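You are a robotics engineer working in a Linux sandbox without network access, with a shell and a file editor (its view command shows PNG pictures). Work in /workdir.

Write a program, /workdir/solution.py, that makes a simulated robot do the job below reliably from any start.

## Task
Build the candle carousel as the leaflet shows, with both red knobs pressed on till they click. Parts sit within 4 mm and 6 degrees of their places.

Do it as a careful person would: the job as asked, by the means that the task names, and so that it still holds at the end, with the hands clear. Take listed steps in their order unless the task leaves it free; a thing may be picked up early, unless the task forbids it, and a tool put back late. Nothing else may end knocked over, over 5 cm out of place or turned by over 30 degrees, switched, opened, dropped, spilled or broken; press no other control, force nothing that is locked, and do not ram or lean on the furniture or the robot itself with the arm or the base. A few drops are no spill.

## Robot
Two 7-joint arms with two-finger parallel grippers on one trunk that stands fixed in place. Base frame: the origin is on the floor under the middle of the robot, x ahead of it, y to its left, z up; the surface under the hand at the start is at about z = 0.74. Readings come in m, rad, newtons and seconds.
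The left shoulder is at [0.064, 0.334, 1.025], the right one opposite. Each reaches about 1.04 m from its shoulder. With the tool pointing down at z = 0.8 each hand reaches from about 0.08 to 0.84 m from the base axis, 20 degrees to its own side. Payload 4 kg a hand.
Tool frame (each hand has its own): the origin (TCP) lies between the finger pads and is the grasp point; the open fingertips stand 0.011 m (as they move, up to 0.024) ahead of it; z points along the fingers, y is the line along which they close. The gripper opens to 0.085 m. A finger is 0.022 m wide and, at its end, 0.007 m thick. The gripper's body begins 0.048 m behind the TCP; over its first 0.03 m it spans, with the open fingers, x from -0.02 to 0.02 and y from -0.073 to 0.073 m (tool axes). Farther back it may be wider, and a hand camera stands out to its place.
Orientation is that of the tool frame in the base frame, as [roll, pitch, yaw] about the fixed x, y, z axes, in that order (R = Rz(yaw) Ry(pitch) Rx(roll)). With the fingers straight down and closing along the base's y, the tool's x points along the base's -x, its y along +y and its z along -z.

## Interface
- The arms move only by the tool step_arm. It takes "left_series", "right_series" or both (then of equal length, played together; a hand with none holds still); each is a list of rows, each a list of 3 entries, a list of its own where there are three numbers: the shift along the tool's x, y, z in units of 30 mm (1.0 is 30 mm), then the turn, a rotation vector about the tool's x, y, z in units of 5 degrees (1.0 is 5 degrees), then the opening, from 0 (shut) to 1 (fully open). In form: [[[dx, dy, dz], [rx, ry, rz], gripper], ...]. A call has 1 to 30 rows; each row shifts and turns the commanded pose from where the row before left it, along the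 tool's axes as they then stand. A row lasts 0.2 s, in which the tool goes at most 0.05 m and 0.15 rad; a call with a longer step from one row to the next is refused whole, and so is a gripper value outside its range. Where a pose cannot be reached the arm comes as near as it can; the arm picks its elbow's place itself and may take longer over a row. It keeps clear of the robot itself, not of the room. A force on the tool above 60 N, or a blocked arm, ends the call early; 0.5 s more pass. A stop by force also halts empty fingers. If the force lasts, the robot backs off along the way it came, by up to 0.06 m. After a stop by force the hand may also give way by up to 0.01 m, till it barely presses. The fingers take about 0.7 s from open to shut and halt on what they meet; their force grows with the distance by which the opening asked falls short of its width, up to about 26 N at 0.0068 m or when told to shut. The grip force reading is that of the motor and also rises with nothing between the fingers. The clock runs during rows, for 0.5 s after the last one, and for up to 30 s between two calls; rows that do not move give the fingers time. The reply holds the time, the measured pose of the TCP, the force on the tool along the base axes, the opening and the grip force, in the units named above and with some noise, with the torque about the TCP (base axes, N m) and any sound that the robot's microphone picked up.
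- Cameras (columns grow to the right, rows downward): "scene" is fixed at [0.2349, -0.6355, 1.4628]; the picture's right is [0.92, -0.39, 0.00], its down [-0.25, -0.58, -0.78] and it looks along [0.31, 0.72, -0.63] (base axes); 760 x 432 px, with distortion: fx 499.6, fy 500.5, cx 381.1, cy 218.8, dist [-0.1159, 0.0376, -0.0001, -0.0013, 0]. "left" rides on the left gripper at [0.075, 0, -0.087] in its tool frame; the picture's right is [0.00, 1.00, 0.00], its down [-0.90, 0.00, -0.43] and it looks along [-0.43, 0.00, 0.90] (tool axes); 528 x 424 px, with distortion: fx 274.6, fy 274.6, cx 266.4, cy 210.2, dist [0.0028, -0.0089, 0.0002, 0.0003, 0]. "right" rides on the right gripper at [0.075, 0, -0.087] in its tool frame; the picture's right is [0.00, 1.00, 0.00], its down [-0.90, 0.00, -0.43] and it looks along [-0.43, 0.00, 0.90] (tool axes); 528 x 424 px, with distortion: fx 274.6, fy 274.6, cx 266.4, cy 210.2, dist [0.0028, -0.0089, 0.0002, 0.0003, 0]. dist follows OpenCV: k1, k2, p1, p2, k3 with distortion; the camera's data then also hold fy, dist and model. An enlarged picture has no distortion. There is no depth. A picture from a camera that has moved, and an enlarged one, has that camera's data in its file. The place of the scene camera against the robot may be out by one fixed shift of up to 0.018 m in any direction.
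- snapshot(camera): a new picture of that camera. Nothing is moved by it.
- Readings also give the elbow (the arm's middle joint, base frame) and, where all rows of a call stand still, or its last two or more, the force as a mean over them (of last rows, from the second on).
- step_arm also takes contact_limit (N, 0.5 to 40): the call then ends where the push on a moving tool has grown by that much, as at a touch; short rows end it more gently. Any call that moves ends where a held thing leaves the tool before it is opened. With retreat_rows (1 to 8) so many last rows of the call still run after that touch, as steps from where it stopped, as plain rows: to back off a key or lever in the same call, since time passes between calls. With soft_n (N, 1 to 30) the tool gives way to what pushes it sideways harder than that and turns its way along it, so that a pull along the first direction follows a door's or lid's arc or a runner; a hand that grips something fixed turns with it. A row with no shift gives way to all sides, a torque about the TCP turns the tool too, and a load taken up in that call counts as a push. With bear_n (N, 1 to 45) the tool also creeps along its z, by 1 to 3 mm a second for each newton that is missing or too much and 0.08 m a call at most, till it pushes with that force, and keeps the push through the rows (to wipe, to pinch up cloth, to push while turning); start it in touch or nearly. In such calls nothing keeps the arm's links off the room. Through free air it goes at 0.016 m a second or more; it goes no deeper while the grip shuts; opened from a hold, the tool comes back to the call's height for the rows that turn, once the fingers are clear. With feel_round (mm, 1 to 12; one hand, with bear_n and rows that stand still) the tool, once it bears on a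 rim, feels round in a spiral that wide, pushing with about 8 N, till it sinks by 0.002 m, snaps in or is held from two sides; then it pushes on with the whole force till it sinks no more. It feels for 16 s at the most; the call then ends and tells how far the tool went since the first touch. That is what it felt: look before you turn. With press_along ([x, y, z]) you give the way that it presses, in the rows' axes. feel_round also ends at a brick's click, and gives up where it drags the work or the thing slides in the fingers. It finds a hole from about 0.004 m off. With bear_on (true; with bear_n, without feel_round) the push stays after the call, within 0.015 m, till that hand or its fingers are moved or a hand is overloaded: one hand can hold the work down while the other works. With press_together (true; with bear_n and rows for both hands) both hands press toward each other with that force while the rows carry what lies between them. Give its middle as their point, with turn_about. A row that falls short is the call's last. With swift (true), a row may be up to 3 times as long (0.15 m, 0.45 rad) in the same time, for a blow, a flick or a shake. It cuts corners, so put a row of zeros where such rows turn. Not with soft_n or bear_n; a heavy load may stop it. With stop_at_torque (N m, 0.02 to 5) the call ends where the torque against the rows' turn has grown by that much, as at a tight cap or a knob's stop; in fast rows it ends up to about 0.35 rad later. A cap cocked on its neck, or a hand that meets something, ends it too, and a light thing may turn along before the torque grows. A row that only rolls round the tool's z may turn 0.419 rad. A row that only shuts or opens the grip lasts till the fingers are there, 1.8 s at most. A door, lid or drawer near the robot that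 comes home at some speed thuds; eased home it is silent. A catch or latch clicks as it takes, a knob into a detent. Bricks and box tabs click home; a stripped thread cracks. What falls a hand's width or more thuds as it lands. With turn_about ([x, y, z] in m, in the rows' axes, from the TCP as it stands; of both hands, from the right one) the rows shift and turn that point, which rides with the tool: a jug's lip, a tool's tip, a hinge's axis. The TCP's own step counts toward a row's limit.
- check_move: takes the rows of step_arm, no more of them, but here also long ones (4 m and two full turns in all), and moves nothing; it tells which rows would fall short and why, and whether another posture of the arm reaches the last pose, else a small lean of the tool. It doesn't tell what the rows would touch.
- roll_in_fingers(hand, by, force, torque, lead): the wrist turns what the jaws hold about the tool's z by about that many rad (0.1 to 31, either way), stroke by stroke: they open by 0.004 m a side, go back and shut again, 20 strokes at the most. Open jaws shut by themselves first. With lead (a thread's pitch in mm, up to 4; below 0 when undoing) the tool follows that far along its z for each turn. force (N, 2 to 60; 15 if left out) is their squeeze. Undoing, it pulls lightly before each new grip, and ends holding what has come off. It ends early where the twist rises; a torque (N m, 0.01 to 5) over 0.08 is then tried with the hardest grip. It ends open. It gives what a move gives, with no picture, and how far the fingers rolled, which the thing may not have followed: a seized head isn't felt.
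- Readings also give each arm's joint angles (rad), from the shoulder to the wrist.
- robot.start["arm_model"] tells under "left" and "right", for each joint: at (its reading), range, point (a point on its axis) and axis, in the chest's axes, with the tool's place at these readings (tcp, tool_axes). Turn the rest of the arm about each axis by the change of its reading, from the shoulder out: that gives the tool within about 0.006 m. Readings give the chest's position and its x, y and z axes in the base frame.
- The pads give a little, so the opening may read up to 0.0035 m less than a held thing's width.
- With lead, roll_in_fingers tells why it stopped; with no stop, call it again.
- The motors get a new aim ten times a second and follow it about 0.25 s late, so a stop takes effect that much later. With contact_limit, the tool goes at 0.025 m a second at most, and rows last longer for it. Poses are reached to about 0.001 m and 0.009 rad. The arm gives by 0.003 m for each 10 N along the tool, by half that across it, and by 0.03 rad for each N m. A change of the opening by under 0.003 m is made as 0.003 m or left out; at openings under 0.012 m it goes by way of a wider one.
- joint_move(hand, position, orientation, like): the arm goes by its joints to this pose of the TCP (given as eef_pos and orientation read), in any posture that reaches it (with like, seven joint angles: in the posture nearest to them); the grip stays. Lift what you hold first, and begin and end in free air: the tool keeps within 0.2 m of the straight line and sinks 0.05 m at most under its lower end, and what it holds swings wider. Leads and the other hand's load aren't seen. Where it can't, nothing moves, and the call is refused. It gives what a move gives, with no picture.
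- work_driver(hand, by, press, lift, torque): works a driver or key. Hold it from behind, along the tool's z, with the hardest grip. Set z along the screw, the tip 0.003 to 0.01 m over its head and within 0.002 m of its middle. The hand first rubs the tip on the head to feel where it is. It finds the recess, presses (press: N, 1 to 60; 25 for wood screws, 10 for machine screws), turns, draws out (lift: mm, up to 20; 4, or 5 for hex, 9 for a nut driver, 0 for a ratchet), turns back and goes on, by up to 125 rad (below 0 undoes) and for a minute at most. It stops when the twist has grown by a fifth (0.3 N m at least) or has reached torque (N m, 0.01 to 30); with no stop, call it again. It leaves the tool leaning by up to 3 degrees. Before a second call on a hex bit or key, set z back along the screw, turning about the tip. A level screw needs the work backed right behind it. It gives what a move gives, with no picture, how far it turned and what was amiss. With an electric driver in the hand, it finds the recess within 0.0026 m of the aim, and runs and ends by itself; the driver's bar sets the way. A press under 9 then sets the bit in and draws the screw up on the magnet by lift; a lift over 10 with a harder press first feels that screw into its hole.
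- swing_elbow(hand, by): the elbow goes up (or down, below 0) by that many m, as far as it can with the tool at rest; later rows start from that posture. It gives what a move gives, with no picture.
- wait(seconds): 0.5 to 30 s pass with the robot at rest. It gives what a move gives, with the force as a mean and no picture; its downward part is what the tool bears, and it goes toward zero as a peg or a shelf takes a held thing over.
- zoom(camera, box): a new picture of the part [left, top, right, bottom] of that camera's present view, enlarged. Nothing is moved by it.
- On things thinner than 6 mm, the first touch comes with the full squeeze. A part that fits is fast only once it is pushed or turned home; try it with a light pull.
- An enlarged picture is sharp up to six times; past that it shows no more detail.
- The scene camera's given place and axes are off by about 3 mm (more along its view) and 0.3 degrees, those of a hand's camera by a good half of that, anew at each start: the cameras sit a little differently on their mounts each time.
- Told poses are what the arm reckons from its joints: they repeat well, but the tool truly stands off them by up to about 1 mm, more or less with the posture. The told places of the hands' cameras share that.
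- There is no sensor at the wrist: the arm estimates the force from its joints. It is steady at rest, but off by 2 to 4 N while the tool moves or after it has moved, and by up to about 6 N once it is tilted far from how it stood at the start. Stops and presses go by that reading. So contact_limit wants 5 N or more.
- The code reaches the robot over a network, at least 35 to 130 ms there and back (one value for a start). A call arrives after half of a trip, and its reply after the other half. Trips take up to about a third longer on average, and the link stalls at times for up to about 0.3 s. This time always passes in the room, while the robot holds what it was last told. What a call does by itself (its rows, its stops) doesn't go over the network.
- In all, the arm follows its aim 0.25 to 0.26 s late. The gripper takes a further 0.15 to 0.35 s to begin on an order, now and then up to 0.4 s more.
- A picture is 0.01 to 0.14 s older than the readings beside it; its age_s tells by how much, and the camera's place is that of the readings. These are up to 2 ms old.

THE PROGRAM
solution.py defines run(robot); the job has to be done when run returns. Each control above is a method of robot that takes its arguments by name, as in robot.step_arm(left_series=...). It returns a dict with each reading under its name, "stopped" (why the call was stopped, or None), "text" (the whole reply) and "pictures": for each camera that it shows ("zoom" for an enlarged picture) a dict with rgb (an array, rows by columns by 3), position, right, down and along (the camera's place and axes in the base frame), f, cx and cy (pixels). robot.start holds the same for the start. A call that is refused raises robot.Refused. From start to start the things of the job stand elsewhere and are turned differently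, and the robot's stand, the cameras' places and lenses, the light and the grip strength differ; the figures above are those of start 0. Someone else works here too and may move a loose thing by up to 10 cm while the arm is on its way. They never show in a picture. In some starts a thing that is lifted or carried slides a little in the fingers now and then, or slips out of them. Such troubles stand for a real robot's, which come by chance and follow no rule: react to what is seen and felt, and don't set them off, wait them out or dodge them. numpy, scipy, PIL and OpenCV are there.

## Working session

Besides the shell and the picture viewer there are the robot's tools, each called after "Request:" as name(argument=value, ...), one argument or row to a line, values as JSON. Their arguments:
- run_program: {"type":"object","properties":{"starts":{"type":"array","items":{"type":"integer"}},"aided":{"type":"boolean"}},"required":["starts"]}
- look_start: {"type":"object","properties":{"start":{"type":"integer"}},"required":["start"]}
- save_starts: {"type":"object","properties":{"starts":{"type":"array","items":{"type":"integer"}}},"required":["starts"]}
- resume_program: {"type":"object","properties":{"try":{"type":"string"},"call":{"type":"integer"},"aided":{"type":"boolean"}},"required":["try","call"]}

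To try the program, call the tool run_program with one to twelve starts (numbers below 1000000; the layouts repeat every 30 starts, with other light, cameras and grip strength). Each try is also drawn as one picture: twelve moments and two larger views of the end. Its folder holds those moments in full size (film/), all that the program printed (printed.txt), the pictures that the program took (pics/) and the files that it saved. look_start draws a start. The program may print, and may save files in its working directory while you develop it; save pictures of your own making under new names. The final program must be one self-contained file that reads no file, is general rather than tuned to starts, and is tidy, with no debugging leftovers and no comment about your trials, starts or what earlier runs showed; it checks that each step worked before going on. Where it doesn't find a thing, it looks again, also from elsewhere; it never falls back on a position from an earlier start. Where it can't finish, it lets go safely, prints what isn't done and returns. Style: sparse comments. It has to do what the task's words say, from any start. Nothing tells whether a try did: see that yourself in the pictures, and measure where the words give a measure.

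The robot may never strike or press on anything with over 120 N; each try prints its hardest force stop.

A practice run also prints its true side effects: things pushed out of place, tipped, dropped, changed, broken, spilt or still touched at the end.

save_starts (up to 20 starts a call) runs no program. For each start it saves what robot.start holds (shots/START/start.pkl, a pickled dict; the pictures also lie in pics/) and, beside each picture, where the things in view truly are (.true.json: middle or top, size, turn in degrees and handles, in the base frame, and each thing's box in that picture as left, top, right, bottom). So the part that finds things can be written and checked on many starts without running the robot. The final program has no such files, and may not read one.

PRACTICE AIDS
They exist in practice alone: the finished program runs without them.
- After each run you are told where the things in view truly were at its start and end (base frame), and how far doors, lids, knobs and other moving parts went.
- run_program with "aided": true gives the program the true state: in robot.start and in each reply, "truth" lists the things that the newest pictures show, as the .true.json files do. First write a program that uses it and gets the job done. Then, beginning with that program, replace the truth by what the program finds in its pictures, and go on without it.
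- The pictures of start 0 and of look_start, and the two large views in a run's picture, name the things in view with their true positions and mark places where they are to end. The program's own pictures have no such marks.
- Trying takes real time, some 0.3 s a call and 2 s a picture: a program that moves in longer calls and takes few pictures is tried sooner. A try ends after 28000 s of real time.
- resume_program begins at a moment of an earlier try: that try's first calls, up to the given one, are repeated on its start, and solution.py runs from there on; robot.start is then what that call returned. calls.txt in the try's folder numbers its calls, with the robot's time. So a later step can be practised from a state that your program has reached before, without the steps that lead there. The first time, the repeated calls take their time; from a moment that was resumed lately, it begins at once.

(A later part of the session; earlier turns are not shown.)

```bash
cd /workdir && cat src/a_geom.py src/b_arm.py src/c_models.py
```

```text
"""Builds the candle carousel: turntable, figures, tealights, pillars, bridge, knobs, fan."""
import math
import re
from functools import cached_property

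import cv2
import numpy as np
from scipy.optimize import least_squares
from scipy.spatial import cKDTree
from scipy.spatial.transform import Rotation
from scipy.special import expit

MM = 0.001
DEG = math.pi / 180
TABLE = 0.74
LEAFLETS_X, LEAFLETS_TOP = 0.775, 1.01
UP = np.array([0.0, 0.0, 1.0])


class Trouble(Exception):
    """A step did not work; it may be tried again."""


class Lost(Trouble):
    """Something is not where it was thought to be."""


# ---------------------------------------------------------------- geometry

def rot(v):
    return cv2.Rodrigues(np.asarray(v, float))[0]


def rotvec(R):
    return Rotation.from_matrix(R).as_rotvec()


def rot_y(a):
    c, s = math.cos(a), math.sin(a)
    return np.array([[c, 0, s], [0, 1, 0], [-s, 0, c]])


def rot_z(a):
    c, s = math.cos(a), math.sin(a)
    return np.array([[c, -s, 0], [s, c, 0], [0, 0, 1]])


def frame(p=(0, 0, 0), R=None):
    T = np.eye(4)
    T[:3, 3] = p
    if R is not None:
        T[:3, :3] = R
    return T


def inverse(T):
    return np.linalg.inv(T)


def apply(T, P):
    return np.asarray(P, float) @ T[:3, :3].T + T[:3, 3]


def shifted(T, d):
    return frame(T[:3, 3] + d, T[:3, :3])


def turned(T, R, about):
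    return frame(about + R @ (T[:3, 3] - about), R @ T[:3, :3])


def norm(v):
    return float(np.linalg.norm(v))


def unit(v):
    return v / np.maximum(np.linalg.norm(v, axis=-1, keepdims=True), 1e-12)


def wrap(a, period=2 * math.pi):
    return (a + period / 2) % period - period / 2


def heading(v):
    return math.atan2(v[1], v[0])


def level(a):
    return np.array([math.cos(a), math.sin(a), 0.0])


def angle(a, b):
    return math.acos(np.clip(unit(a) @ unit(b), -1, 1))


def swing(a, b):
    """The least rotation that takes direction a to b."""
    axis = np.cross(a, b)
    return rot(unit(axis if norm(axis) > 1e-9 else np.cross(a, [0.6, 0.8, 0.0])) * angle(a, b))


def pointing(azimuth, tilt):
    """Tool axes with the hand camera behind the fingers as seen along azimuth, fingers leaning that way by tilt."""
    return rot_z(azimuth) @ rot_y(-tilt) @ np.diag([-1.0, 1.0, -1.0])


def between(A, B, t):
    R = A[:3, :3] @ rot(rotvec(A[:3, :3].T @ B[:3, :3]) * t)
    return frame(A[:3, 3] + t * (B[:3, 3] - A[:3, 3]), R)


def gap(A, B):
    return norm(A[:3, 3] - B[:3, 3]), norm(rotvec(A[:3, :3].T @ B[:3, :3]))


def path_through(poses, step, turn):
    out = []
    for A, B in zip(poses, poses[1:]):
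        d, a = gap(A, B)
        n = max(1, math.ceil(max(d / step, a / turn)))
        out += [between(A, B, (i + 1) / n) for i in range(n)]
    return out


# ---------------------------------------------------------------- arms

UPPER_ARM, FOREARM, WRIST = 0.421, 0.314, 0.31
SIDE = {"left": 1, "right": -1}
JOINT_SIGNS = {"left": np.array([-1, 1, 1, 1, 1, 1, 1]), "right": np.array([1, 1, -1, 1, -1, 1, -1])}
JOINT_LOW = np.array([-2.5, -0.05, -3.05, 0.15, -2.5, 0.0, -3.05])
JOINT_HIGH = np.array([2.5, 2.2, 3.05, 2.53, 2.5, 2.04, 3.05])
FULL_OPENING = 0.085
CAMERA_MOUNT = frame([0.075, 0, -0.087], np.array([[0, -0.903, -0.43], [1, 0, 0], [0, -0.43, 0.903]]))


def fingertip(opening):
    return -0.033 + math.sqrt(0.057 ** 2 - (opening / 2 - 0.0063) ** 2)


def hand_boxes(opening):
    """Rows of (low corner, high corner) in the tool frame; the first six are the fingers."""
    w, t = opening / 2 / MM, fingertip(opening) / MM
    boxes = []
    for x, inner, outer, back, front in ((11, w, w + 7, t - 7, t), (11, w, w + 14, t - 39, t - 6),
                                         (18, w - 2, w + 31, -50, t - 39)):
        boxes += [[-x, inner, back, x, outer, front], [-x, -outer, back, x, -inner, front]]
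    boxes += [[-20, -73, -103, 20, 73, -48], [-39, -24, -330, 39, 24, -101], [-28, -39, -330, 28, 39, -101],
              [35, -15, -128, 100, 15, -83], [30, -52, -172, 80, 52, -137], [-58, -22, -123, -28, 22, -84]]
    return np.array(boxes).reshape(-1, 2, 3) * MM


def box_distance(boxes, P):
    """Signed distance of each point (columns) to each box (rows)."""
    d = np.maximum(boxes[:, None, 0] - P, P - boxes[:, None, 1])
    return np.sqrt((np.maximum(d, 0) ** 2).sum(-1)) + np.minimum(d.max(-1), 0)


def boxes_hide(boxes, P, eye):
    t = (boxes[:, :, None] - P) / (eye - P + 1e-12)
    near, far = t.min(1).max(-1), t.max(1).min(-1)
    return ((near < far) & (far > 0) & (near < 1)).any(0)


def box_corners(boxes):
    pick = np.array([[i, j, k] for i in (0, 1) for j in (0, 1) for k in (0, 1)])
    return boxes[:, pick, np.arange(3)].reshape(-1, 3)


class Arm:
    def __init__(self, robot, name):
        self.robot, self.name = robot, name
        self.shoulder = np.array([0.06, 0.33 * SIDE[name], 1.025])
        self.camera_error, self.offset = np.eye(4), np.zeros(3)
        self.opening = FULL_OPENING
        self.held = self.hold = self.table_colour = None
        self.clicked = False
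        self.read(robot.start)
        self.commanded = self.pose

    def read(self, reply):
        name = self.name
        axes = Rotation.from_euler("xyz", reply[name + "_orientation"]).as_matrix()
        self.pose = frame(self.offset + reply[name + "_eef_pos"], axes)
        self.width = reply[name + "_width"]
        self.force = np.array(reply[name + "_force"], float)
        self.joints = np.array(reply[name + "_joint angles"], float)
        for sound in re.findall(r"snap|click|pop", " ".join(re.findall(r"heard:.*", reply["text"]))):
            self.clicked = sound != "pop"
        if self.held and (self.width < GRIPS[self.held.shape].width / 2 or "left the tool" in reply["text"]):
            self.held = None
        if self.held:
            self.held.pose = self.pose @ self.hold

    def adjust(self, offset):
        self.pose, self.commanded = (shifted(T, offset - self.offset) for T in (self.pose, self.commanded))
        self.offset = offset

    def posture(self, T):
        """Joint angles for a pose with the elbow up, or None where it is out of reach."""
        w = T[:3, 3] - WRIST * T[:3, 2] - self.shoulder
        d = norm(w)
        if not 0.25 < d < UPPER_ARM + FOREARM:
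            return None
        bend = math.acos((d * d - UPPER_ARM ** 2 - FOREARM ** 2) / (2 * UPPER_ARM * FOREARM))
        pitch = math.acos(w[2] / d) - math.acos((UPPER_ARM ** 2 - FOREARM ** 2 + d * d) / (2 * d * UPPER_ARM))
        M = (rot_z(heading(w)) @ rot_y(pitch + bend)).T @ T[:3, :3]
        wrist = [math.atan2(M[1, 2], M[0, 2]), math.acos(min(1, max(-1, M[2, 2]))), math.atan2(-M[2, 1], M[2, 0])]
        return np.array([heading(w), pitch, 0, bend] + wrist) * JOINT_SIGNS[self.name]

    def slack(self, T):
        """How far the joints stay from their limits at a pose (rad), and the wrist's roll there."""
        q = self.posture(T)
        if q is None:
            return -1.0, 0.0
        return float(min((q - JOINT_LOW).min(), (JOINT_HIGH - q).min())), float(q[6])

    def within_reach(self, T):
        """The pose, or the nearest one toward or away from the shoulder that the arm reaches easily."""
        out = level(heading(T[:3, 3] - self.shoulder))
        tries = (shifted(T, side * d * out) for d in np.arange(0, 0.2, 0.015) for side in (-1, 1))
        return next((S for S in tries if self.slack(S)[0] > 0.12), T)

    def sweep(self, A, B):
        """Poses from A to B along which the wrist rolls evenly, so that it never meets its stop."""
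        first, last = self.slack(A)[1], self.slack(B)[1]
        lean = rotvec(swing(A[:3, 2], B[:3, 2]))
        count = math.ceil(max(gap(A, B)[0] / 0.02, norm(lean) / 0.12, abs(last - first) / 0.12, 1))
        poses = []
        for t in np.arange(1, count) / count:
            T = frame(A[:3, 3] + t * (B[:3, 3] - A[:3, 3]), rot(lean * t) @ A[:3, :3])
            poses.append(self.rolled(T, first + t * (last - first) - self.slack(T)[1]))
        return poses + [B]

    def rolled(self, T, by):
        return T @ frame(R=rot_z(by * SIDE[self.name]))

    def rows(self, poses):
        """Rows for step_arm, in the steps of 0.1 mm and 1 mrad that the robot keeps, and the pose after each."""
        T, rows, reached = self.commanded, [], []
        for goal in poses:
            d = np.round(T[:3, :3].T @ (goal[:3, 3] - T[:3, 3]), 4)
            w = np.round(rotvec(T[:3, :3].T @ goal[:3, :3]), 3)
            rows.append([(d / 0.03).tolist(), (w / (5 * DEG)).tolist(), self.opening / FULL_OPENING])
            T = T @ frame(d, rot(w))
            reached.append(T)
        return rows, reached

    def play(self, poses, free=True, **options):
        """Runs through the poses, a row each; returns why it was stopped, if it was."""
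        for first in range(0, len(poses), 30):
            rows, reached = self.rows(poses[first:first + 30])
            try:
                reply = self.robot.step_arm(**{self.name + "_series": rows}, **options)
            except self.robot.Refused as refusal:
                raise Trouble(f"a move was refused: {refusal}")
            self.read(reply)
            self.commanded = reached[-1]
            if reply["stopped"] or (free and gap(self.commanded, self.pose)[0] > 0.02):
                self.commanded = self.pose
                if reply["stopped"]:
                    return reply["stopped"]
        if free:
            self.commanded = between(self.commanded, self.pose, 0.25)
        return None

    def glide(self, poses, step=0.04, turn=0.13, rest=1, **options):
        """Moves through the poses, easing in and out."""
        poses = [self.commanded] + list(poses)
        lengths = [max(d / step, a / turn, 1e-6) for d, a in map(gap, poses, poses[1:])]
        marks = np.concatenate([[0], np.cumsum(lengths)])
        n = math.ceil(marks[-1]) + (2 if marks[-1] > 0.5 else 0)
        pace = np.minimum(1, np.minimum(np.arange(n) + 0.7, n - np.arange(n) - 0.3) / 2.5)
        path = []
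        for s in np.cumsum(pace) / pace.sum() * marks[-1]:
            i = min(np.searchsorted(marks, s, "right") - 1, len(lengths) - 1)
            path.append(between(poses[i], poses[i + 1], (s - marks[i]) / lengths[i]))
        return self.play(path + [path[-1]] * rest, **options)

    def move(self, poses, **options):
        """Glides through free air."""
        load = self.held
        stopped = self.glide(poses, **options)
        if load and not self.held:
            raise Lost(f"the {load.shape.name} has slipped out of the fingers")
        if stopped:
            raise Lost(f"the {self.name} hand was stopped: {stopped}")

    def creep(self, T, limit, step=0.002):
        """Moves slowly to a pose; returns whether something was in the way."""
        path = path_through([self.commanded, T], step, 0.03)
        return self.play(path, free=False, contact_limit=limit) is not None

    def press(self, most=42, travel=4 * MM):
        """Pushes straight down, harder and harder, till there is a click or the hand has sunk by travel."""
        start, aim, unloaded = self.pose, self.commanded, self.force[2]
        for _ in range(24):
            drift = (self.pose - start)[:3, 3]
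            if self.clicked or self.force[2] - unloaded > most or drift[2] < -travel:
                break
            T = shifted(self.commanded, -0.6 * drift * [1, 1, 0] - 2 * MM * UP)
            T[:3, :3] = rot(0.6 * rotvec(start[:3, :3] @ self.pose[:3, :3].T)) @ T[:3, :3]
            if self.play([between(self.commanded, T, 0.5), T], free=False):
                break
        self.play(path_through([self.commanded, shifted(aim, (self.pose - start)[2, 3] * UP)], 3 * MM, 1), free=False)

    def jaws(self, opening):
        self.opening = min(opening, FULL_OPENING)
        for _ in range(3):
            if not self.play([self.commanded], free=False):
                break

    def raise_elbow(self):
        self.read(self.robot.swing_elbow(hand=self.name, by=0.3))
        self.commanded = self.pose

    def viewpoint(self, target, distance, azimuth, tilt):
        """The tool pose that centres a point in the hand camera."""
        R = pointing(azimuth, tilt)
        return frame(target - R @ apply(CAMERA_MOUNT, [0, 0, distance]), R)

    def tile(self, low, high):
        """An enlarged picture of a part of the view, given in shares of its width and height."""
        size = np.array(self.robot.start["pictures"][self.name]["rgb"].shape[1::-1])
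        box = [int(round(v)) for v in (*(low * size), *(high * size))]
        return View(self.robot.zoom(camera=self.name, box=box)["pictures"]["zoom"], self)

    def picture(self, points):
        """An enlarged picture that takes in the points."""
        lens = self.robot.start["pictures"][self.name]
        P = apply(inverse(self.pose @ CAMERA_MOUNT), points)
        uv = lens["f"] * P[:, :2] / np.maximum(P[:, 2:], 0.02) + [lens["cx"], lens["cy"]]
        uv = np.clip(uv / lens["rgb"].shape[1::-1], 0, 1)
        half = max(np.ptp(uv, axis=0).max(), 1 / 6) / 2
        middle = np.clip((uv.min(0) + uv.max(0)) / 2, half, 1 - half)
        return self.tile(middle - half, middle + half)


# ---------------------------------------------------------------- shapes of the parts

RED, GREEN, WOOD, WHITE, DARK, ANY, ORANGE, BARE = range(8)


class Shape:
    """A part as turned pieces and prisms, in mm about the middle of its underside."""

    def __init__(self, name, middle):
        self.name, self.middle = name, middle * MM
        self.bands = np.zeros((0, 6))
        self.solids = []
        self.edges = np.zeros((0, 14))
        self.skin = np.zeros((0, 7))

    @property
    def colours(self):
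        return [colour for colour in range(ANY) if colour in self.skin[:, 6]]

    def add_edges(self, P, tangent, before, after, convex, sharp, keep=None):
        rows = np.column_stack(np.broadcast_arrays(*P.T, *np.transpose(tangent), *np.transpose(before),
                                                   *np.transpose(after), convex, sharp))
        self.edges = np.vstack([self.edges, rows if keep is None else rows[keep(P / MM)]])

    def add_skin(self, P, normal, colour):
        self.skin = np.vstack([self.skin, np.column_stack(np.broadcast_arrays(*P.T, *np.transpose(normal), colour))])

    @staticmethod
    def spokes(radius, spacing):
        n = max(8, int(2 * math.pi * radius / spacing))
        a = np.arange(n) * 2 * math.pi / n
        return np.column_stack([np.cos(a), np.sin(a), 0 * a])

    def turn(self, profile, at=(0, 0), keep=None, spacing=4 * MM):
        """profile: (radius, height, colour of the band that follows) from below, round the outside, to the top."""
        centre = np.array([*at, 0]) * MM
        rz = np.array([p[:2] for p in profile]) * MM
        step = np.diff(rz, axis=0)
        normals = unit(step[:, ::-1] * [1, -1])
        colours = []
        for i, (a, b, n) in enumerate(zip(rz, rz[1:], normals)):
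            colours.append(profile[i][2] if len(profile[i]) > 2 else colours[-1])
            self.bands = np.vstack([self.bands, [*centre[:2], *a, *b]])
            count = math.ceil(norm(b - a) / spacing)
            for r, z in a + np.outer((np.arange(count) + 0.5) / count, b - a):
                out = self.spokes(r, spacing)
                self.add_skin(centre + r * out + z * UP, n[0] * out + n[1] * UP, colours[-1])
            if i and a[0] > 0:
                m, out = normals[i - 1], self.spokes(a[0], min(2 * MM + a[0] / 50, a[0] / 6))
                sharp = m @ n < math.cos(40 * DEG) or colours[-1] != colours[-2]
                self.add_edges(centre + a[0] * out + a[1] * UP, np.cross(UP, out), m[0] * out + m[1] * UP,
                               n[0] * out + n[1] * UP, m[0] * n[1] - m[1] * n[0] > 0, sharp, keep)
        return self

    def hole(self, x, y, z, radius, facing=1):
        out = self.spokes(radius, radius / 7)
        P = (np.array([x, y, z]) + radius * out) * MM
        self.add_edges(P, np.cross(UP, out), facing * UP, facing * UP, False, True)
        return self

    def plate(self, corners, thickness, colour, place=np.eye(4), keep=None):
        """A convex plate; its corners run anticlockwise in the x-y plane of place."""
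        corners = apply(place, np.column_stack([corners, np.zeros(len(corners))]) * MM)
        up, thickness = place[:3, 2], thickness * MM
        runs = np.roll(corners, -1, axis=0) - corners
        sides = unit(np.cross(runs, up))
        limits = (sides * corners).sum(1)
        self.solids.append((np.vstack([sides, up, -up]), np.append(limits, [up @ corners[0] + thickness, -up @ corners[0]])))
        grid = apply(place, np.mgrid[-120:121:5, -120:121:5, 0:1].reshape(3, -1).T * MM)
        for face, lift in ((-up, 0), (up, thickness)):
            self.add_skin(grid[(grid @ sides.T < limits - MM).all(1)] + lift * up, face, colour)
            for corner, run, side in zip(corners, runs, sides):
                count = math.ceil(norm(run) / (2 * MM))
                P = corner + lift * up + np.outer((np.arange(count) + 0.5) / count, run)
                self.add_edges(P, unit(run), face, side, True, True, keep)
                self.add_skin(P[::2], side, ANY)
        return self

    def outline(self, eye):
        """Points and directions of the edges that face an eye, and the points lifted off the surface."""
        P, tangent, before, after = (self.edges[:, i:i + 3] for i in (0, 3, 6, 9))
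        a, b = ((eye - P) * before).sum(1) > 0, ((eye - P) * after).sum(1) > 0
        shown = np.where(a & b, self.edges[:, 13], (a != b) * self.edges[:, 12]) > 0
        found = [(P[shown], tangent[shown], unit(before + after + 0.01 * unit(eye - P))[shown])]
        for x, y, r0, z0, r1, z1 in self.bands:
            length, rho = math.hypot(r1 - r0, z1 - z0), math.hypot(eye[0] - x, eye[1] - y)
            nr, nz = (z1 - z0) / length, (r0 - r1) / length
            offset = nr * r0 + nz * (z0 - eye[2])
            if nr > 0 and abs(offset) < nr * rho:
                count = math.ceil(length / (1.5 * MM))
                t = (np.arange(count)[:, None] + 0.5) / count
                for side in (-1, 1):
                    out = level(heading(eye - [x, y, 0]) + side * math.acos(offset / (nr * rho)))
                    start, run = np.array([x, y, z0]) + r0 * out, (r1 - r0) * out + (z1 - z0) * UP
                    found.append((start + t * run, np.tile(run / length, (count, 1)), np.tile(nr * out + nz * UP, (count, 1))))
        P, tangent, normal = map(np.vstack, zip(*found))
        return P, tangent, P + 0.3 * MM * normal

    def hides(self, P, eye):
        """Which points the shape hides from an eye."""
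        x, y, r0, z0, r1, z1 = self.bands.T[:, :, None]
        rise = np.where(abs(z1 - z0) < 1e-6, 1e-5, z1 - z0)
        d, slope = eye - P, (r1 - r0) / rise
        px, py, r = P[:, 0] - x, P[:, 1] - y, r0 + slope * (P[:, 2] - z0)
        a = d[:, 0] ** 2 + d[:, 1] ** 2 - (slope * d[:, 2]) ** 2
        b = px * d[:, 0] + py * d[:, 1] - r * slope * d[:, 2]
        with np.errstate(invalid="ignore", divide="ignore"):
            root = np.sqrt(b * b - a * (px * px + py * py - r * r))
            t = (np.array([root, -root]) - b) / a
            along = (P[:, 2] + t * d[:, 2] - z0) / rise
            hidden = ((t > 0) & (t < 1) & (along >= 0) & (along <= 1)).any((0, 1))
            for normals, limits in self.solids:
                speed = d @ normals.T
                t = (limits - P @ normals.T) / speed
                hidden |= np.where(speed < 0, t, 0).max(1, initial=0) < np.where(speed > 0, t, 1).min(1, initial=1)
        return hidden


class Thing:
    def __init__(self, shape, pose):
        self.shape, self.pose = shape, pose

    def moved(self, D):
        return Thing(self.shape, D @ self.pose)

    def at(self, height):
        return apply(self.pose, height * UP)

    @property
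    def middle(self):
        return self.at(self.shape.middle)

    @property
    def points(self):
        return apply(self.pose, self.shape.skin[:, :3])

    def hides(self, P, eye):
        T = inverse(self.pose)
        return self.shape.hides(apply(T, P), apply(T, eye))


def rectangle(length, width):
    return np.array([[-1, -1], [1, -1], [1, 1], [-1, 1]]) * [length / 2, width / 2]


def arc(radius, middle, first, last, count):
    return [(math.sqrt(radius ** 2 - (z - middle) ** 2), z) for z in np.linspace(first, last, count)]


BASE_TOP, POST_X, RING_X, RING_Y = 0.020, 0.075, 0.052, -0.062
DISC_TOP, POCKET_Y, POCKET_DEPTH = 0.028, 0.030, 0.0065
SHOULDER, SPINDLE_TOP, SOCKET, NOSE = 0.133, 0.184, 0.013, 0.040
BRIDGE_TOP, BLOCK_TOP, HUB_DEPTH = 0.010, 0.022, 0.017

BASE = Shape("base", 20).turn([(0, 0, WOOD), (104, 0), (106, 2), (106, 20), (0, 20)], spacing=6 * MM)
BASE.hole(0, 0, 20, 3.15).hole(0, 0, 20, 8)
TURNTABLE = Shape("turntable", 28).turn([(0, 0, ANY), (2, 0), (3, 2), (3, 13), (11, 13), (11, 18, WOOD), (48, 18), (48, 28),
                                     (3, 28), (3, 180), (0.8, 184), (0, 184)])
BRIDGE = Shape("bridge", 8).plate(rectangle(150, 22), 10, WOOD, keep=lambda P: abs(abs(P[:, 0]) - 40) < 28)
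BRIDGE.turn([(0, 0, WOOD), (16, 0), (16, 10), (0, 10)], keep=lambda P: abs(P[:, 1]) > 11).hole(0, 0, 10, 3.5)
for _side in (-1, 1):
    BASE.turn([(22.7, 20, ANY), (22.7, 26), (21.1, 26), (19.4, 23.5), (19.4, 20)], at=(52 * _side, -62)).hole(75 * _side, 0, 20, 5.15)
    TURNTABLE.hole(0, 30 * _side, 28, 10.5)
    BRIDGE.turn([(0, 0, WOOD), (13, 0), (13, 10), (0, 10)], at=(75 * _side, 0),
                keep=lambda P: (abs(P[:, 1]) > 11) | (abs(P[:, 0]) > 75)).hole(75 * _side, 0, 10, 4.3)
_FOOT = [(0, 0, ANY), (9, 0), (10, 1)]
TREE = Shape("tree", 22).turn(_FOOT + [(10, 9, GREEN), (14.5, 9), (8, 27), (12, 27), (5.5, 43), (8.5, 43), (0.5, 62), (0, 62)],
                          spacing=3 * MM)
SNOWMAN = Shape("snowman", 19).turn(
    _FOOT + [(10, 9), (9, 9, WHITE)] + arc(13.5, 19, 11.5, 27.5, 7) + [(7.8, 30, RED), (9, 30), (9, 33), (7.6, 33, WHITE)]
    + arc(9.7, 39, 35, 43.5, 5) + [(7, 45.5, DARK), (10.5, 45.5), (10.5, 47), (7, 47), (7, 58), (0, 58)], spacing=3 * MM)
TEALIGHT = Shape("tealight", 16).turn([(0, 0, ANY), (19, 0), (19, 16, WHITE), (0, 16)])
PILLAR = Shape("pillar", 75).turn([(0, 0, WOOD), (3.5, 0), (5, 2), (5, 13), (9.5, 13), (9.5, 25), (6.5, 29), (9, 35), (6.6, 41),
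                               (8, 58), (8, 90), (6.6, 105), (9, 111), (6.5, 117), (9.5, 121), (9.5, 133), (4, 133),
                               (4, 150), (2.4, 153), (0, 153)])
KNOB = Shape("knob", 11).turn([(0, 0, RED), (8.5, 0), (10.3, 2.5), (11, 6), (11, 13), (10.2, 16), (8.2, 19), (4.8, 21.3), (0, 22.3)],
                          spacing=2.5 * MM).hole(0, 0, 0, 5.3, facing=-1)
FAN = Shape("fan", 42).turn([(0, 0, ANY), (14.9, 0), (14.9, 30, WOOD), (8.9, 32, RED), (8.9, 46), (6, 50), (0, 50)], spacing=3 * MM)
for _blade in range(8):
    FAN.plate([(12, -4.1), (76, -19.6), (83, -13.8), (85, 0), (83, 13.8), (76, 19.6), (12, 4.1)], 2, WOOD,
              frame(24.5 * MM * UP, rot_z(_blade * math.pi / 4) @ rot([25.5 * DEG, 0, 0])) @ frame(-2 * MM * UP),
              keep=lambda P: np.hypot(P[:, 0], P[:, 1]) > 17)
BLOCK = Shape("block", 22).plate(rectangle(230, 60), 22, WOOD)
```

```bash
cd /workdir && cat src/d_vision.py src/e_find.py
```

```text
# ---------------------------------------------------------------- measuring in pictures

UNITS = np.array([MM, MM, MM, DEG, DEG, DEG])


class View:
    def __init__(self, picture, arm):
        self.arm, self.tool = arm, arm.pose
        self.rgb = picture["rgb"]
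        self.f, self.centre = picture["f"], np.array([picture["cx"], picture["cy"]])
        axes = Rotation.from_matrix(np.column_stack([picture[k] for k in ("right", "down", "along")])).as_matrix()
        self.told = frame(picture["position"], axes)
        self.hand = hand_boxes(arm.width)[:7] + np.array([[-1.5], [1.5]]) * MM
        self.tones = (self.rgb.astype(np.float32) / 255) ** 2.2
        self.blurred, self.grains = {}, {}

    @property
    def camera(self):
        return shifted(self.told @ self.arm.camera_error, self.arm.offset)

    def project(self, P):
        """Pixels of points, and the size of a pixel there."""
        Q = apply(inverse(self.camera), P)
        size = np.maximum(Q[..., 2], 0.01) / self.f
        return Q[..., :2] / size[..., None] + self.centre, size

    def rays(self, uv):
        d = (np.asarray(uv, float) - self.centre) / self.f
        return np.concatenate([d, np.ones_like(d[..., :1])], -1) @ self.camera[:3, :3].T

    def at_height(self, uv, z):
        eye, d = self.camera[:3, 3], self.rays(uv)
        return eye + d * ((z - eye[2]) / d[..., 2])[..., None]

    def sees(self, P, things=()):
        """Which points are in the picture and hidden neither by the hand nor by the things."""
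        uv, eye = self.project(P)[0], self.camera[:3, 3]
        seen = ((uv > 2) & (uv < np.array(self.rgb.shape[1::-1]) - 3)).all(1)
        tool = inverse(self.tool)
        seen[seen] = ~boxes_hide(self.hand, apply(tool, P[seen]), apply(tool, eye))
        for thing in things:
            if seen.any():
                seen[seen] = ~thing.hides(P[seen], eye)
        return seen

    def edges_of(self, things, others):
        """Visible edge points of things and their normals in the picture."""
        found = []
        for thing in things:
            P, tangent, lifted = thing.shape.outline(apply(inverse(thing.pose), self.camera[:3, 3]))
            found.append([apply(thing.pose, Q) for Q in (P, P + 1e-4 * tangent, lifted)])
        P, ahead, lifted = map(np.vstack, zip(*found))
        seen = self.sees(lifted, [*things, *others])
        run = self.project(ahead[seen])[0] - self.project(P[seen])[0]
        return P[seen], unit(run[:, ::-1] * [1, -1])

    def pixels(self, P):
        uv = np.rint(self.project(P)[0]).astype(int)
        return uv[..., 1].clip(0, self.rgb.shape[0] - 1), uv[..., 0].clip(0, self.rgb.shape[1] - 1)

    def sample(self, picture, P):
        return picture[self.pixels(P)]

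    @cached_property
    def logs(self):
        """Logarithms of red to green, of green, and of blue to green."""
        logs = np.log(cv2.GaussianBlur(self.rgb.astype(np.float32), (0, 0), 0.7) + 8)
        return logs - logs[..., 1:2] * np.float32([1, 0, 1])

    @cached_property
    def colours(self):
        """How much each pixel is of each colour, judged against the table near it."""
        tones = self.logs - self.arm.table_colour
        table = expit((0.12 - abs(tones[..., 0]) - abs(tones[..., 2])) / 0.02) * (abs(tones[..., 1]) < 0.5)
        coarse = cv2.resize(np.dstack([tones * table[..., None], table]), None, fx=0.125, fy=0.125, interpolation=cv2.INTER_AREA)
        near = cv2.resize(cv2.GaussianBlur(coarse, (0, 0), self.f / 70), self.rgb.shape[1::-1])
        r, light, b = np.moveaxis(tones - near[..., :3] / (near[..., 3:] + 0.03), -1, 0)
        warmth = r - b
        pale = expit((self.rgb.max(-1) - np.float32(222)) / 6) * expit((light + warmth - 0.2) / 0.04) * expit((0.3 - r - b) / 0.05)
        wood = expit((warmth - 0.27) / 0.04) * expit((-b - 0.1) / 0.03) * expit((r - 0.03) / 0.04) * expit((0.5 - r - b) / 0.08)
        plain = expit((0.4 - warmth) / 0.04) * expit((r + 0.1) / 0.03)
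        maps = {RED: expit((r + b - 0.35) / 0.08),
                GREEN: expit((-r - 0.12) / 0.04) * expit((-b - 0.15) / 0.05),
                WOOD: np.maximum(wood, 0.8 * pale),
                WHITE: plain * expit((light + 1.5 * warmth - 0.17) / 0.05) * expit((light + 0.25) / 0.1),
                DARK: plain * expit((warmth - 0.04) / 0.025) * expit((-light - 0.2) / 0.1),
                ANY: 0 * r,
                ORANGE: expit((warmth - 0.7) / 0.08) * expit((0.45 - r - b) / 0.08),
                BARE: table}
        return np.dstack([maps[colour] for colour in range(8)])

    @cached_property
    def clear(self):
        """Which pixels lie inside the picture and off the hand."""
        mask = np.zeros(self.rgb.shape[:2], np.uint8)
        mask[1:-1, 1:-1] = 1
        for corners in box_corners(self.hand).reshape(-1, 8, 3):
            self.blot(mask, apply(self.tool, corners), 0)
        return mask

    def blot(self, mask, P, value):
        cv2.fillConvexPoly(mask, cv2.convexHull(np.rint(self.project(P)[0]).clip(-9999, 9999).astype(np.int32)), value)

    def grain(self, blur):
        """The direction of the edge at each pixel as the cosine and sine of twice its angle, shorter where it is faint."""
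        blur = 2 ** (round(2 * math.log2(np.clip(blur, 0.7, 8))) / 2)
        if blur not in self.grains:
            smooth = cv2.GaussianBlur(np.sqrt(self.rgb.astype(np.float32) / 255), (0, 0), blur)
            du, dv = (cv2.Sobel(smooth, -1, k, 1 - k, scale=blur / 3) for k in (1, 0))
            uu, uv, vv = ((a * b).sum(-1) for a, b in ((du, du), (du, dv), (dv, dv)))
            self.grains[blur] = np.dstack([uu - vv, 2 * uv]) * (self.clear / (uu + vv + 0.08 ** 2))[..., None]
        return self.grains[blur]

    def contrast(self, uv, normal, offsets, blur):
        """Strength of an edge, 0 to 1, and its raw slope, at offsets across each point."""
        blur = round(blur, 1)
        if blur not in self.blurred:
            self.blurred[blur] = cv2.GaussianBlur(self.tones, (0, 0), blur)
        step = max(1.0, blur)
        tangent = normal[:, ::-1] * [1, -1]
        at = uv[:, None] + offsets[:, None] * normal[:, None]

        def tone(shift):
            grid = (at + shift[:, None]).astype(np.float32)
            return cv2.remap(self.blurred[blur], grid, None, cv2.INTER_LINEAR, borderMode=cv2.BORDER_REPLICATE)
        a, b = (sum(tone(step * (side * normal + k * tangent)) for k in (-1.5, 0, 1.5)) / 3 for side in (-1, 1))
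        contrast = (((a + 0.004) ** 0.22 - (b + 0.004) ** 0.22) ** 2).sum(-1)
        return contrast / (contrast + 0.05 ** 2), np.linalg.norm(a - b, axis=-1)

    def match(self, P, normal, spread):
        """For each edge point the offset (m) to the likeliest edge within about spread, and its strength."""
        uv, size = self.project(P)
        window = max(spread / np.median(size), 1.0)
        blur = float(np.clip(window / 4, 0.7, 2.0))
        step = max(0.5, window / 8)
        offsets = np.arange(-math.ceil(2.5 * window / step), math.ceil(2.5 * window / step) + 1) * step
        strength, slope = self.contrast(uv, normal, offsets, blur)
        left, mid, right = slope[:, :-2], slope[:, 1:-1], slope[:, 2:]
        merit = strength[:, 1:-1] * ((mid >= left) & (mid > right))
        best = (merit * np.exp(-0.5 * (offsets[1:-1] / window) ** 2)).argmax(1)
        left, mid, right, merit = (a[np.arange(len(P)), best] for a in (left, mid, right, merit))
        fraction = np.clip(0.5 * (left - right) / np.minimum(left - 2 * mid + right, -1e-6), -0.5, 0.5)
        return (offsets[best + 1] + fraction * step) * size, merit


def motion(F, twist):
    """The motion that shifts and turns the frame F along and about its own axes."""
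    return F @ frame(twist[:3], rot(twist[3:])) @ inverse(F)


def guess(things, views, give, F, others):
    """The motion, among many within about give, that lays a group's outline best on the edges in the views."""
    give, random = np.array(give) * UNITS, np.random.default_rng(0)
    outlines = []
    for view in views:
        P, normal = view.edges_of(things, others)
        if len(P) >= 8:
            pick = random.permutation(len(P))[:100]
            x, y = normal[pick].T
            outlines.append((view, apply(inverse(F), P[pick]), np.column_stack([x * x - y * y, 2 * x * y]), np.median(view.project(P)[1])))
    twists = np.zeros((1, 6))
    for scale in (1, 0.4, 0.16, 0.07) if outlines else ():
        twists = np.vstack([twists, np.resize(twists, (480, 6)) + scale * give * random.normal(size=(480, 6))])
        turns = Rotation.from_rotvec(twists[:, 3:]).as_matrix()
        merit = -0.008 * ((twists / give) ** 2).sum(1)
        for view, P, bearing, pixel in outlines:
            moved = apply(F, P @ turns.transpose(0, 2, 1) + twists[:, None, :3])
            along = (view.sample(view.grain(0.25 * scale * give[:3].max() / pixel), moved) * bearing).sum(-1)
            merit += np.maximum(along, 0).sum(1) / sum(len(outline[1]) for outline in outlines)
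        twists = twists[np.argsort(-merit)[:12]]
    return motion(F, twists[0])


def fit(things, views, give, F=None, others=(), spread=2 * MM):
    """Fits a rigid group to the edges in the views. give: how far (mm, degrees) it may be off along and about F's axes.

    Returns the motion that brings it there and the share of its outline that the pictures bear out."""
    F = things[0].pose if F is None else F
    give = np.array(give) * UNITS
    twist, support = np.zeros(6), 0.0
    for spread in np.geomspace(spread, 0.2 * MM, 8):
        A, b = np.diag(give ** -2.0), -twist / give ** 2
        borne, total = 0.0, 0
        group = [thing.moved(motion(F, twist)) for thing in things]
        for view in views:
            P, normal = view.edges_of(group, others)
            if len(P) < 8:
                continue
            offset, merit = view.match(P, normal, spread)
            size = view.project(P)[1]
            pixel, camera = float(np.median(size)), view.camera
            N = normal @ camera[:3, :2].T
            N = N - camera[:3, 2] * ((N * (P - camera[:3, 3])).sum(1) / (size * view.f))[:, None]
            J = np.hstack([N @ F[:3, :3], np.cross(P - F[:3, 3] - F[:3, :3] @ twist[:3], N) @ F[:3, :3]])
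            weight = merit / (1 + (offset / max(spread, pixel)) ** 2)
            weight *= min(1, 40 / len(P)) / (max(0.15 * MM, 0.5 * pixel) ** 2 + (spread / 3) ** 2)
            A, b = A + J.T @ (J * weight[:, None]), b + J.T @ (weight * offset)
            borne += ((merit > 0.25) & (abs(offset) < max(0.45 * MM, 1.2 * pixel))).sum()
            total += len(P)
        twist, support = twist + np.linalg.solve(A, b), (borne + 3) / (total + 6)
    return motion(F, twist), support


def calibrate(arm, views, base, others=()):
    """Finds from views of the base how the camera sits on its mount and how far the arm misjudges its place."""
    marks = np.array([level(a) * 0.09 + BASE_TOP * UP for a in np.arange(4) * math.pi / 2])
    seen = []
    for view in views:
        found = base
        for spread in (4 * MM, MM):
            D, support = fit([found], [view], (6, 6, 4, 1, 1, 3), others=others, spread=spread)
            found = found.moved(D)
        if support > 0.65:
            seen.append((view.told, apply(inverse(view.camera) @ found.pose, marks)))
    if len(seen) < 4:
        raise Trouble("the base is not seen well enough to check the camera")

    flat = frame([*base.pose[:2, 3], TABLE], rot_z(heading(base.pose[:3, 0])))

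    def unpack(x):
        return frame(x[:3] * MM, rot(x[3:6] * MM)), flat @ frame(x[6:9] * MM, rot(x[9:] * MM))

    def residual(x):
        error, T = unpack(x)
        misses = [(apply(told @ error, P) - apply(T, marks)).ravel() / (0.6 * MM) for told, P in seen]
        return np.concatenate(misses + [x[:3] / 1.5, x[3:6] / 3, x[8:11] / [1.0, 2, 2]])
    result = least_squares(residual, np.zeros(12), loss="soft_l1")
    if np.sqrt(np.mean(result.fun ** 2)) > 1.5:
        raise Trouble("the views of the base do not agree")
    arm.camera_error, T = unpack(result.x)
    arm.adjust(flat[:3, 3] - T[:3, 3])
    return frame(flat[:3, 3], rot_z(heading(T[:3, 0])))


# ---------------------------------------------------------------- finding the parts

ROUND = (TREE, SNOWMAN, TEALIGHT, PILLAR, KNOB)
FLAT, SEATED = (5, 5, 0.001, 0.001, 0.001, 3), (0.7, 0.7, 0.7, 0.3, 0.3, 2)
LEANING, ASKEW, FALLEN = (5, 5, 4, 2, 2, 5), (3, 3, 3, 7, 7, 5), (5, 5, 4, 6, 6, 6)
LYING = {TURNTABLE: 107, TREE: 103, SNOWMAN: 90, TEALIGHT: 90, PILLAR: 90, KNOB: 90}
SURE = 0.27
SURE_FROM_AFAR = {SNOWMAN: 0.35, TEALIGHT: 0.4, BLOCK: 0.36}


def resting(shape, lean, azimuth, floor):
    """A pose of the shape over the origin in which it touches a floor."""
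    R = rot_z(azimuth) @ rot_y(lean)
    return frame((floor - (shape.edges[:, :3] @ R[2]).min()) * UP, R)


def rests(shape, fallen, floor):
    """The poses in which a shape may be found: as it is laid out, or as it may lie after a fall."""
    def ring(lean, count, span=360):
        return [resting(shape, lean * DEG, a * DEG, floor) for a in np.arange(count) * span / count]
    if shape in (BRIDGE, BLOCK):
        return ring(0, 30, 180)
    if shape is FAN:
        return ring(0, 8, 45)
    if shape is TURNTABLE:
        upright = ring(0, 1) + ring(21, 8) + [frame((floor - 0.02) * UP)]
    else:
        upright = ring(0, 1)
    return upright + (ring(LYING[shape], 36 if shape in (TURNTABLE, PILLAR) else 16) if fallen and shape in LYING else [])


def likeness(shape, T, shifts, views, known):
    """For each shift of a pose, how well the colours on and around the shape agree with the views."""
    pick = np.random.default_rng(0).permutation(len(shape.skin))[:260]
    P, N, colour = apply(T, shape.skin[pick, :3]), shape.skin[pick, 3:6] @ T[:3, :3].T, shape.skin[pick, 6].astype(int)
    main = np.bincount(colour[colour != ANY]).argmax()
    sums = np.zeros((2, 2, len(shifts)))
    for view, free in zip(views, known):
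        near = view.sample(view.clear, apply(T, shape.middle * UP) + shifts) > 0
        if len(shifts) == 1:
            near[0] = True
        facing = (N * unit(view.camera[:3, 3] - P - shifts[near, None])).sum(-1)
        for side, Q, weight in ((0, P, (colour != ANY) * np.maximum(facing - 0.2, 0)),
                                (1, P + 5 * MM * N, 1.0 * (abs(facing) < 0.45))):
            use = weight.any(0)
            v, u = view.pixels(Q[use] + shifts[near, None])
            value = 1 - view.colours[v, u, main] if side else view.colours[v, u, colour[use]]
            weight = weight[:, use] * view.clear[v, u]
            sums[side][:, near] += [(weight * np.where(free[v, u], value, 0.5 * value + 0.35 * side)).sum(1), weight.sum(1)]
    on, around = (sums[:, 0] + [[0], [1]]) / (sums[:, 1] + 2)
    return on * (0.6 + 0.4 * around)


def unclaimed(view, things):
    """Which pixels show none of the things."""
    mask = np.ones(view.rgb.shape[:2], np.uint8)
    for thing in things:
        uv, size = view.project(thing.points)
        shown = ((uv > -20) & (uv < np.array(mask.shape[::-1]) + 20)).all(1)
        for centre, radius in zip(np.rint(uv[shown]).astype(int).tolist(), np.ceil(3.5 * MM / size[shown]).tolist()):
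            cv2.circle(mask, centre, int(radius), 0, -1)
    return mask > 0


def outline_score(things, views, others, spread):
    scores = [np.zeros(1)]
    for view in views:
        P, normal = view.edges_of(things, others)
        if len(P):
            offset, merit = view.match(P, normal, spread)
            scores.append(merit * np.exp(-0.5 * (offset / spread) ** 2))
    return np.concatenate(scores).mean()


def with_spin(thing, views, others, period, step):
    """The thing turned about its axis till its holes and rings lie on those in the views."""
    tries = [Thing(thing.shape, thing.pose @ frame(R=rot_z(a))) for a in np.arange(0, period, step)]
    return max(tries, key=lambda t: outline_score([t], views, others, 2 * MM))


def with_spindle(turntable, views):
    """The turntable leant about its disc till its spindle lies on a thin rod in the views."""
    def rod_score(root, top):
        P = root[..., None, :] + (top - root)[:, None] * np.linspace(0.15, 0.97, 16)[:, None]
        total, count = 0, 8
        for view in views:
            side = 6 * MM * unit(np.cross((top - root)[:, None], view.camera[:3, 3] - P))
            left, middle, right = (view.sample(view.logs, P + k * side) for k in (-1, 0, 1))
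            contrast = np.minimum(*(abs(middle - flank).sum(-1) for flank in (left, right)))
            shown = view.sample(view.clear, P)
            total, count = total + (shown * contrast / (contrast + 0.3)).sum(1), count + shown.sum(1)
        return total / count

    root, axis, length = turntable.at(DISC_TOP), turntable.pose[:3, 2], SPINDLE_TOP - DISC_TOP
    square = np.mgrid[-1:1:65j, -1:1:65j, 0:1].reshape(3, -1).T
    tops = root + length * unit(UP + 0.65 * square) @ swing(UP, UP if axis[2] > 0.5 else axis).T
    top = tops[rod_score(root, tops).argmax()]
    R = swing(axis, top - root)
    return Thing(TURNTABLE, turned(turntable.pose, R, root))


def with_nose(snowman, view, others):
    """The snowman turned till its nose, which points along its -y, lies on the orange in a view from above."""
    spins = np.arange(0, 360, 2) * DEG
    P = apply(snowman.pose, [[r * MM * level(a - math.pi / 2) + NOSE * UP for r in (11, 11.5, 12, 12.5)] for a in spins])
    orange = view.sample(view.colours[..., ORANGE], P).mean(1) * view.sees(P[:, -1], others)
    if orange.max() < 0.2:
        raise Trouble("the snowman's nose is not seen")
    off = wrap(spins - spins[orange.argmax()])
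    spin = spins[orange.argmax()] + np.average(off, weights=orange * (abs(off) < 20 * DEG))
    return Thing(SNOWMAN, snowman.pose @ frame(R=rot_z(spin)))


def unspun(found, before):
    """A fitted thing without the spin that a round outline cannot show."""
    if found.shape in ROUND:
        R = before.pose[:3, :3]
        return Thing(found.shape, frame(found.pose[:3, 3], swing(R[:, 2], found.pose[:3, 2]) @ R))
    return found


def settle(thing, views, others, give=None):
    """Fits a loose thing, leaving it the freedom that its way of resting allows."""
    upright = thing.pose[2, 2] > 0.9999 and thing.shape is not TURNTABLE
    give = give or (FLAT if upright else LEANING if thing.pose[2, 2] > 0.7 else FALLEN)
    F = frame(thing.middle)
    found, support = thing.moved(guess([thing], views, give, F, others)), 0.0
    for spread in (2 * MM, MM):
        D, support = fit([found], views, give, F, others, spread)
        found = found.moved(D)
    return unspun(found, thing), support


def recheck(thing, views, others, give=None, enough=0.65):
    """Fits a thing as it should rest, or askew where that is clearly better."""
    found, support = settle(thing, views, others, give)
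    if support < enough and thing.pose[2, 3] > TABLE + 3 * MM:
        askew, more = settle(thing, views, others, ASKEW)
        if more > support + 0.06:
            return askew, more
    return found, support


def apart(a, b):
    return norm(a.middle - b.middle)


def coincides(thing, others):
    return any(other.shape is thing.shape and apart(thing, other) < 0.012 for other in others)


def verify(thing, views, others, known):
    """Fits a thing from near its pose; also returns how sure it is that the thing is there (0 to 1)."""
    thing, support = settle(thing, views, others)
    if coincides(thing, others):
        return thing, 0.0
    return thing, support * likeness(thing.shape, thing.pose, np.zeros((1, 3)), views, known)[0]


def oriented(thing, views, others):
    """A thing found by its colour, turned the way that its finer features show."""
    if thing.shape is TURNTABLE:
        return with_spin(with_spindle(thing, views), views, others, math.pi, 12 * DEG)
    if thing.shape is BASE:
        return with_spin(settle(thing, views, others)[0], views, others, 2 * math.pi, 5 * DEG)
    return thing


def search(shape, views, others, area, fallen=False, floor=TABLE, hints=(), ruled_out=()):
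    """The likeliest place of a shape among the other things, and how sure that is."""
    known = [unclaimed(view, others) for view in views]
    tinted = [free * view.colours[..., shape.colours].max(-1) for view, free in zip(views, known)]
    step = 7 * MM if shape in (BASE, BLOCK) else 4 * MM
    grid = np.mgrid[area[0]:area[1]:step, area[2]:area[3]:step, 0:1].reshape(3, -1).T
    candidates, seeds = [], {}
    for T in rests(shape, fallen, floor):
        core = apply(T, shape.middle * UP)
        height = round(core[2], 3)
        if height not in seeds:
            P = grid + height * UP
            shown = [view.sample(view.clear, P) for view in views]
            votes = sum(seen * view.sample(tint, P) for view, seen, tint in zip(views, shown, tinted))
            seeds[height] = grid[votes > 0.3 * sum(shown) + 0.1]
        shifts = seeds[height] - core * [1, 1, 0]
        if len(shifts):
            scores = likeness(shape, T, shifts, views, known)
            for _ in range(10):
                i = scores.argmax()
                candidates.append((scores[i], shifted(T, shifts[i])))
                scores[np.linalg.norm(shifts - shifts[i], axis=1) < 0.015] = 0
    candidates.sort(key=lambda c: -c[0])
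    best, tried = (None, 0.0), []
    for score, T in [(1.0, T) for T in hints] + candidates:
        thing = Thing(shape, T)
        if score < max(best[1], SURE) or best[1] > 0.6 or len(tried) >= 10 + len(hints):
            break
        if not any(apart(thing, other) < 0.015 and angle(T[:3, 2], other.pose[:3, 2]) < 0.2 for other in tried):
            tried.append(thing)
            found, sure = verify(oriented(thing, views, others), views, others, known)
            if sure > best[1] and not coincides(found, ruled_out):
                best = found, sure
    return best
```

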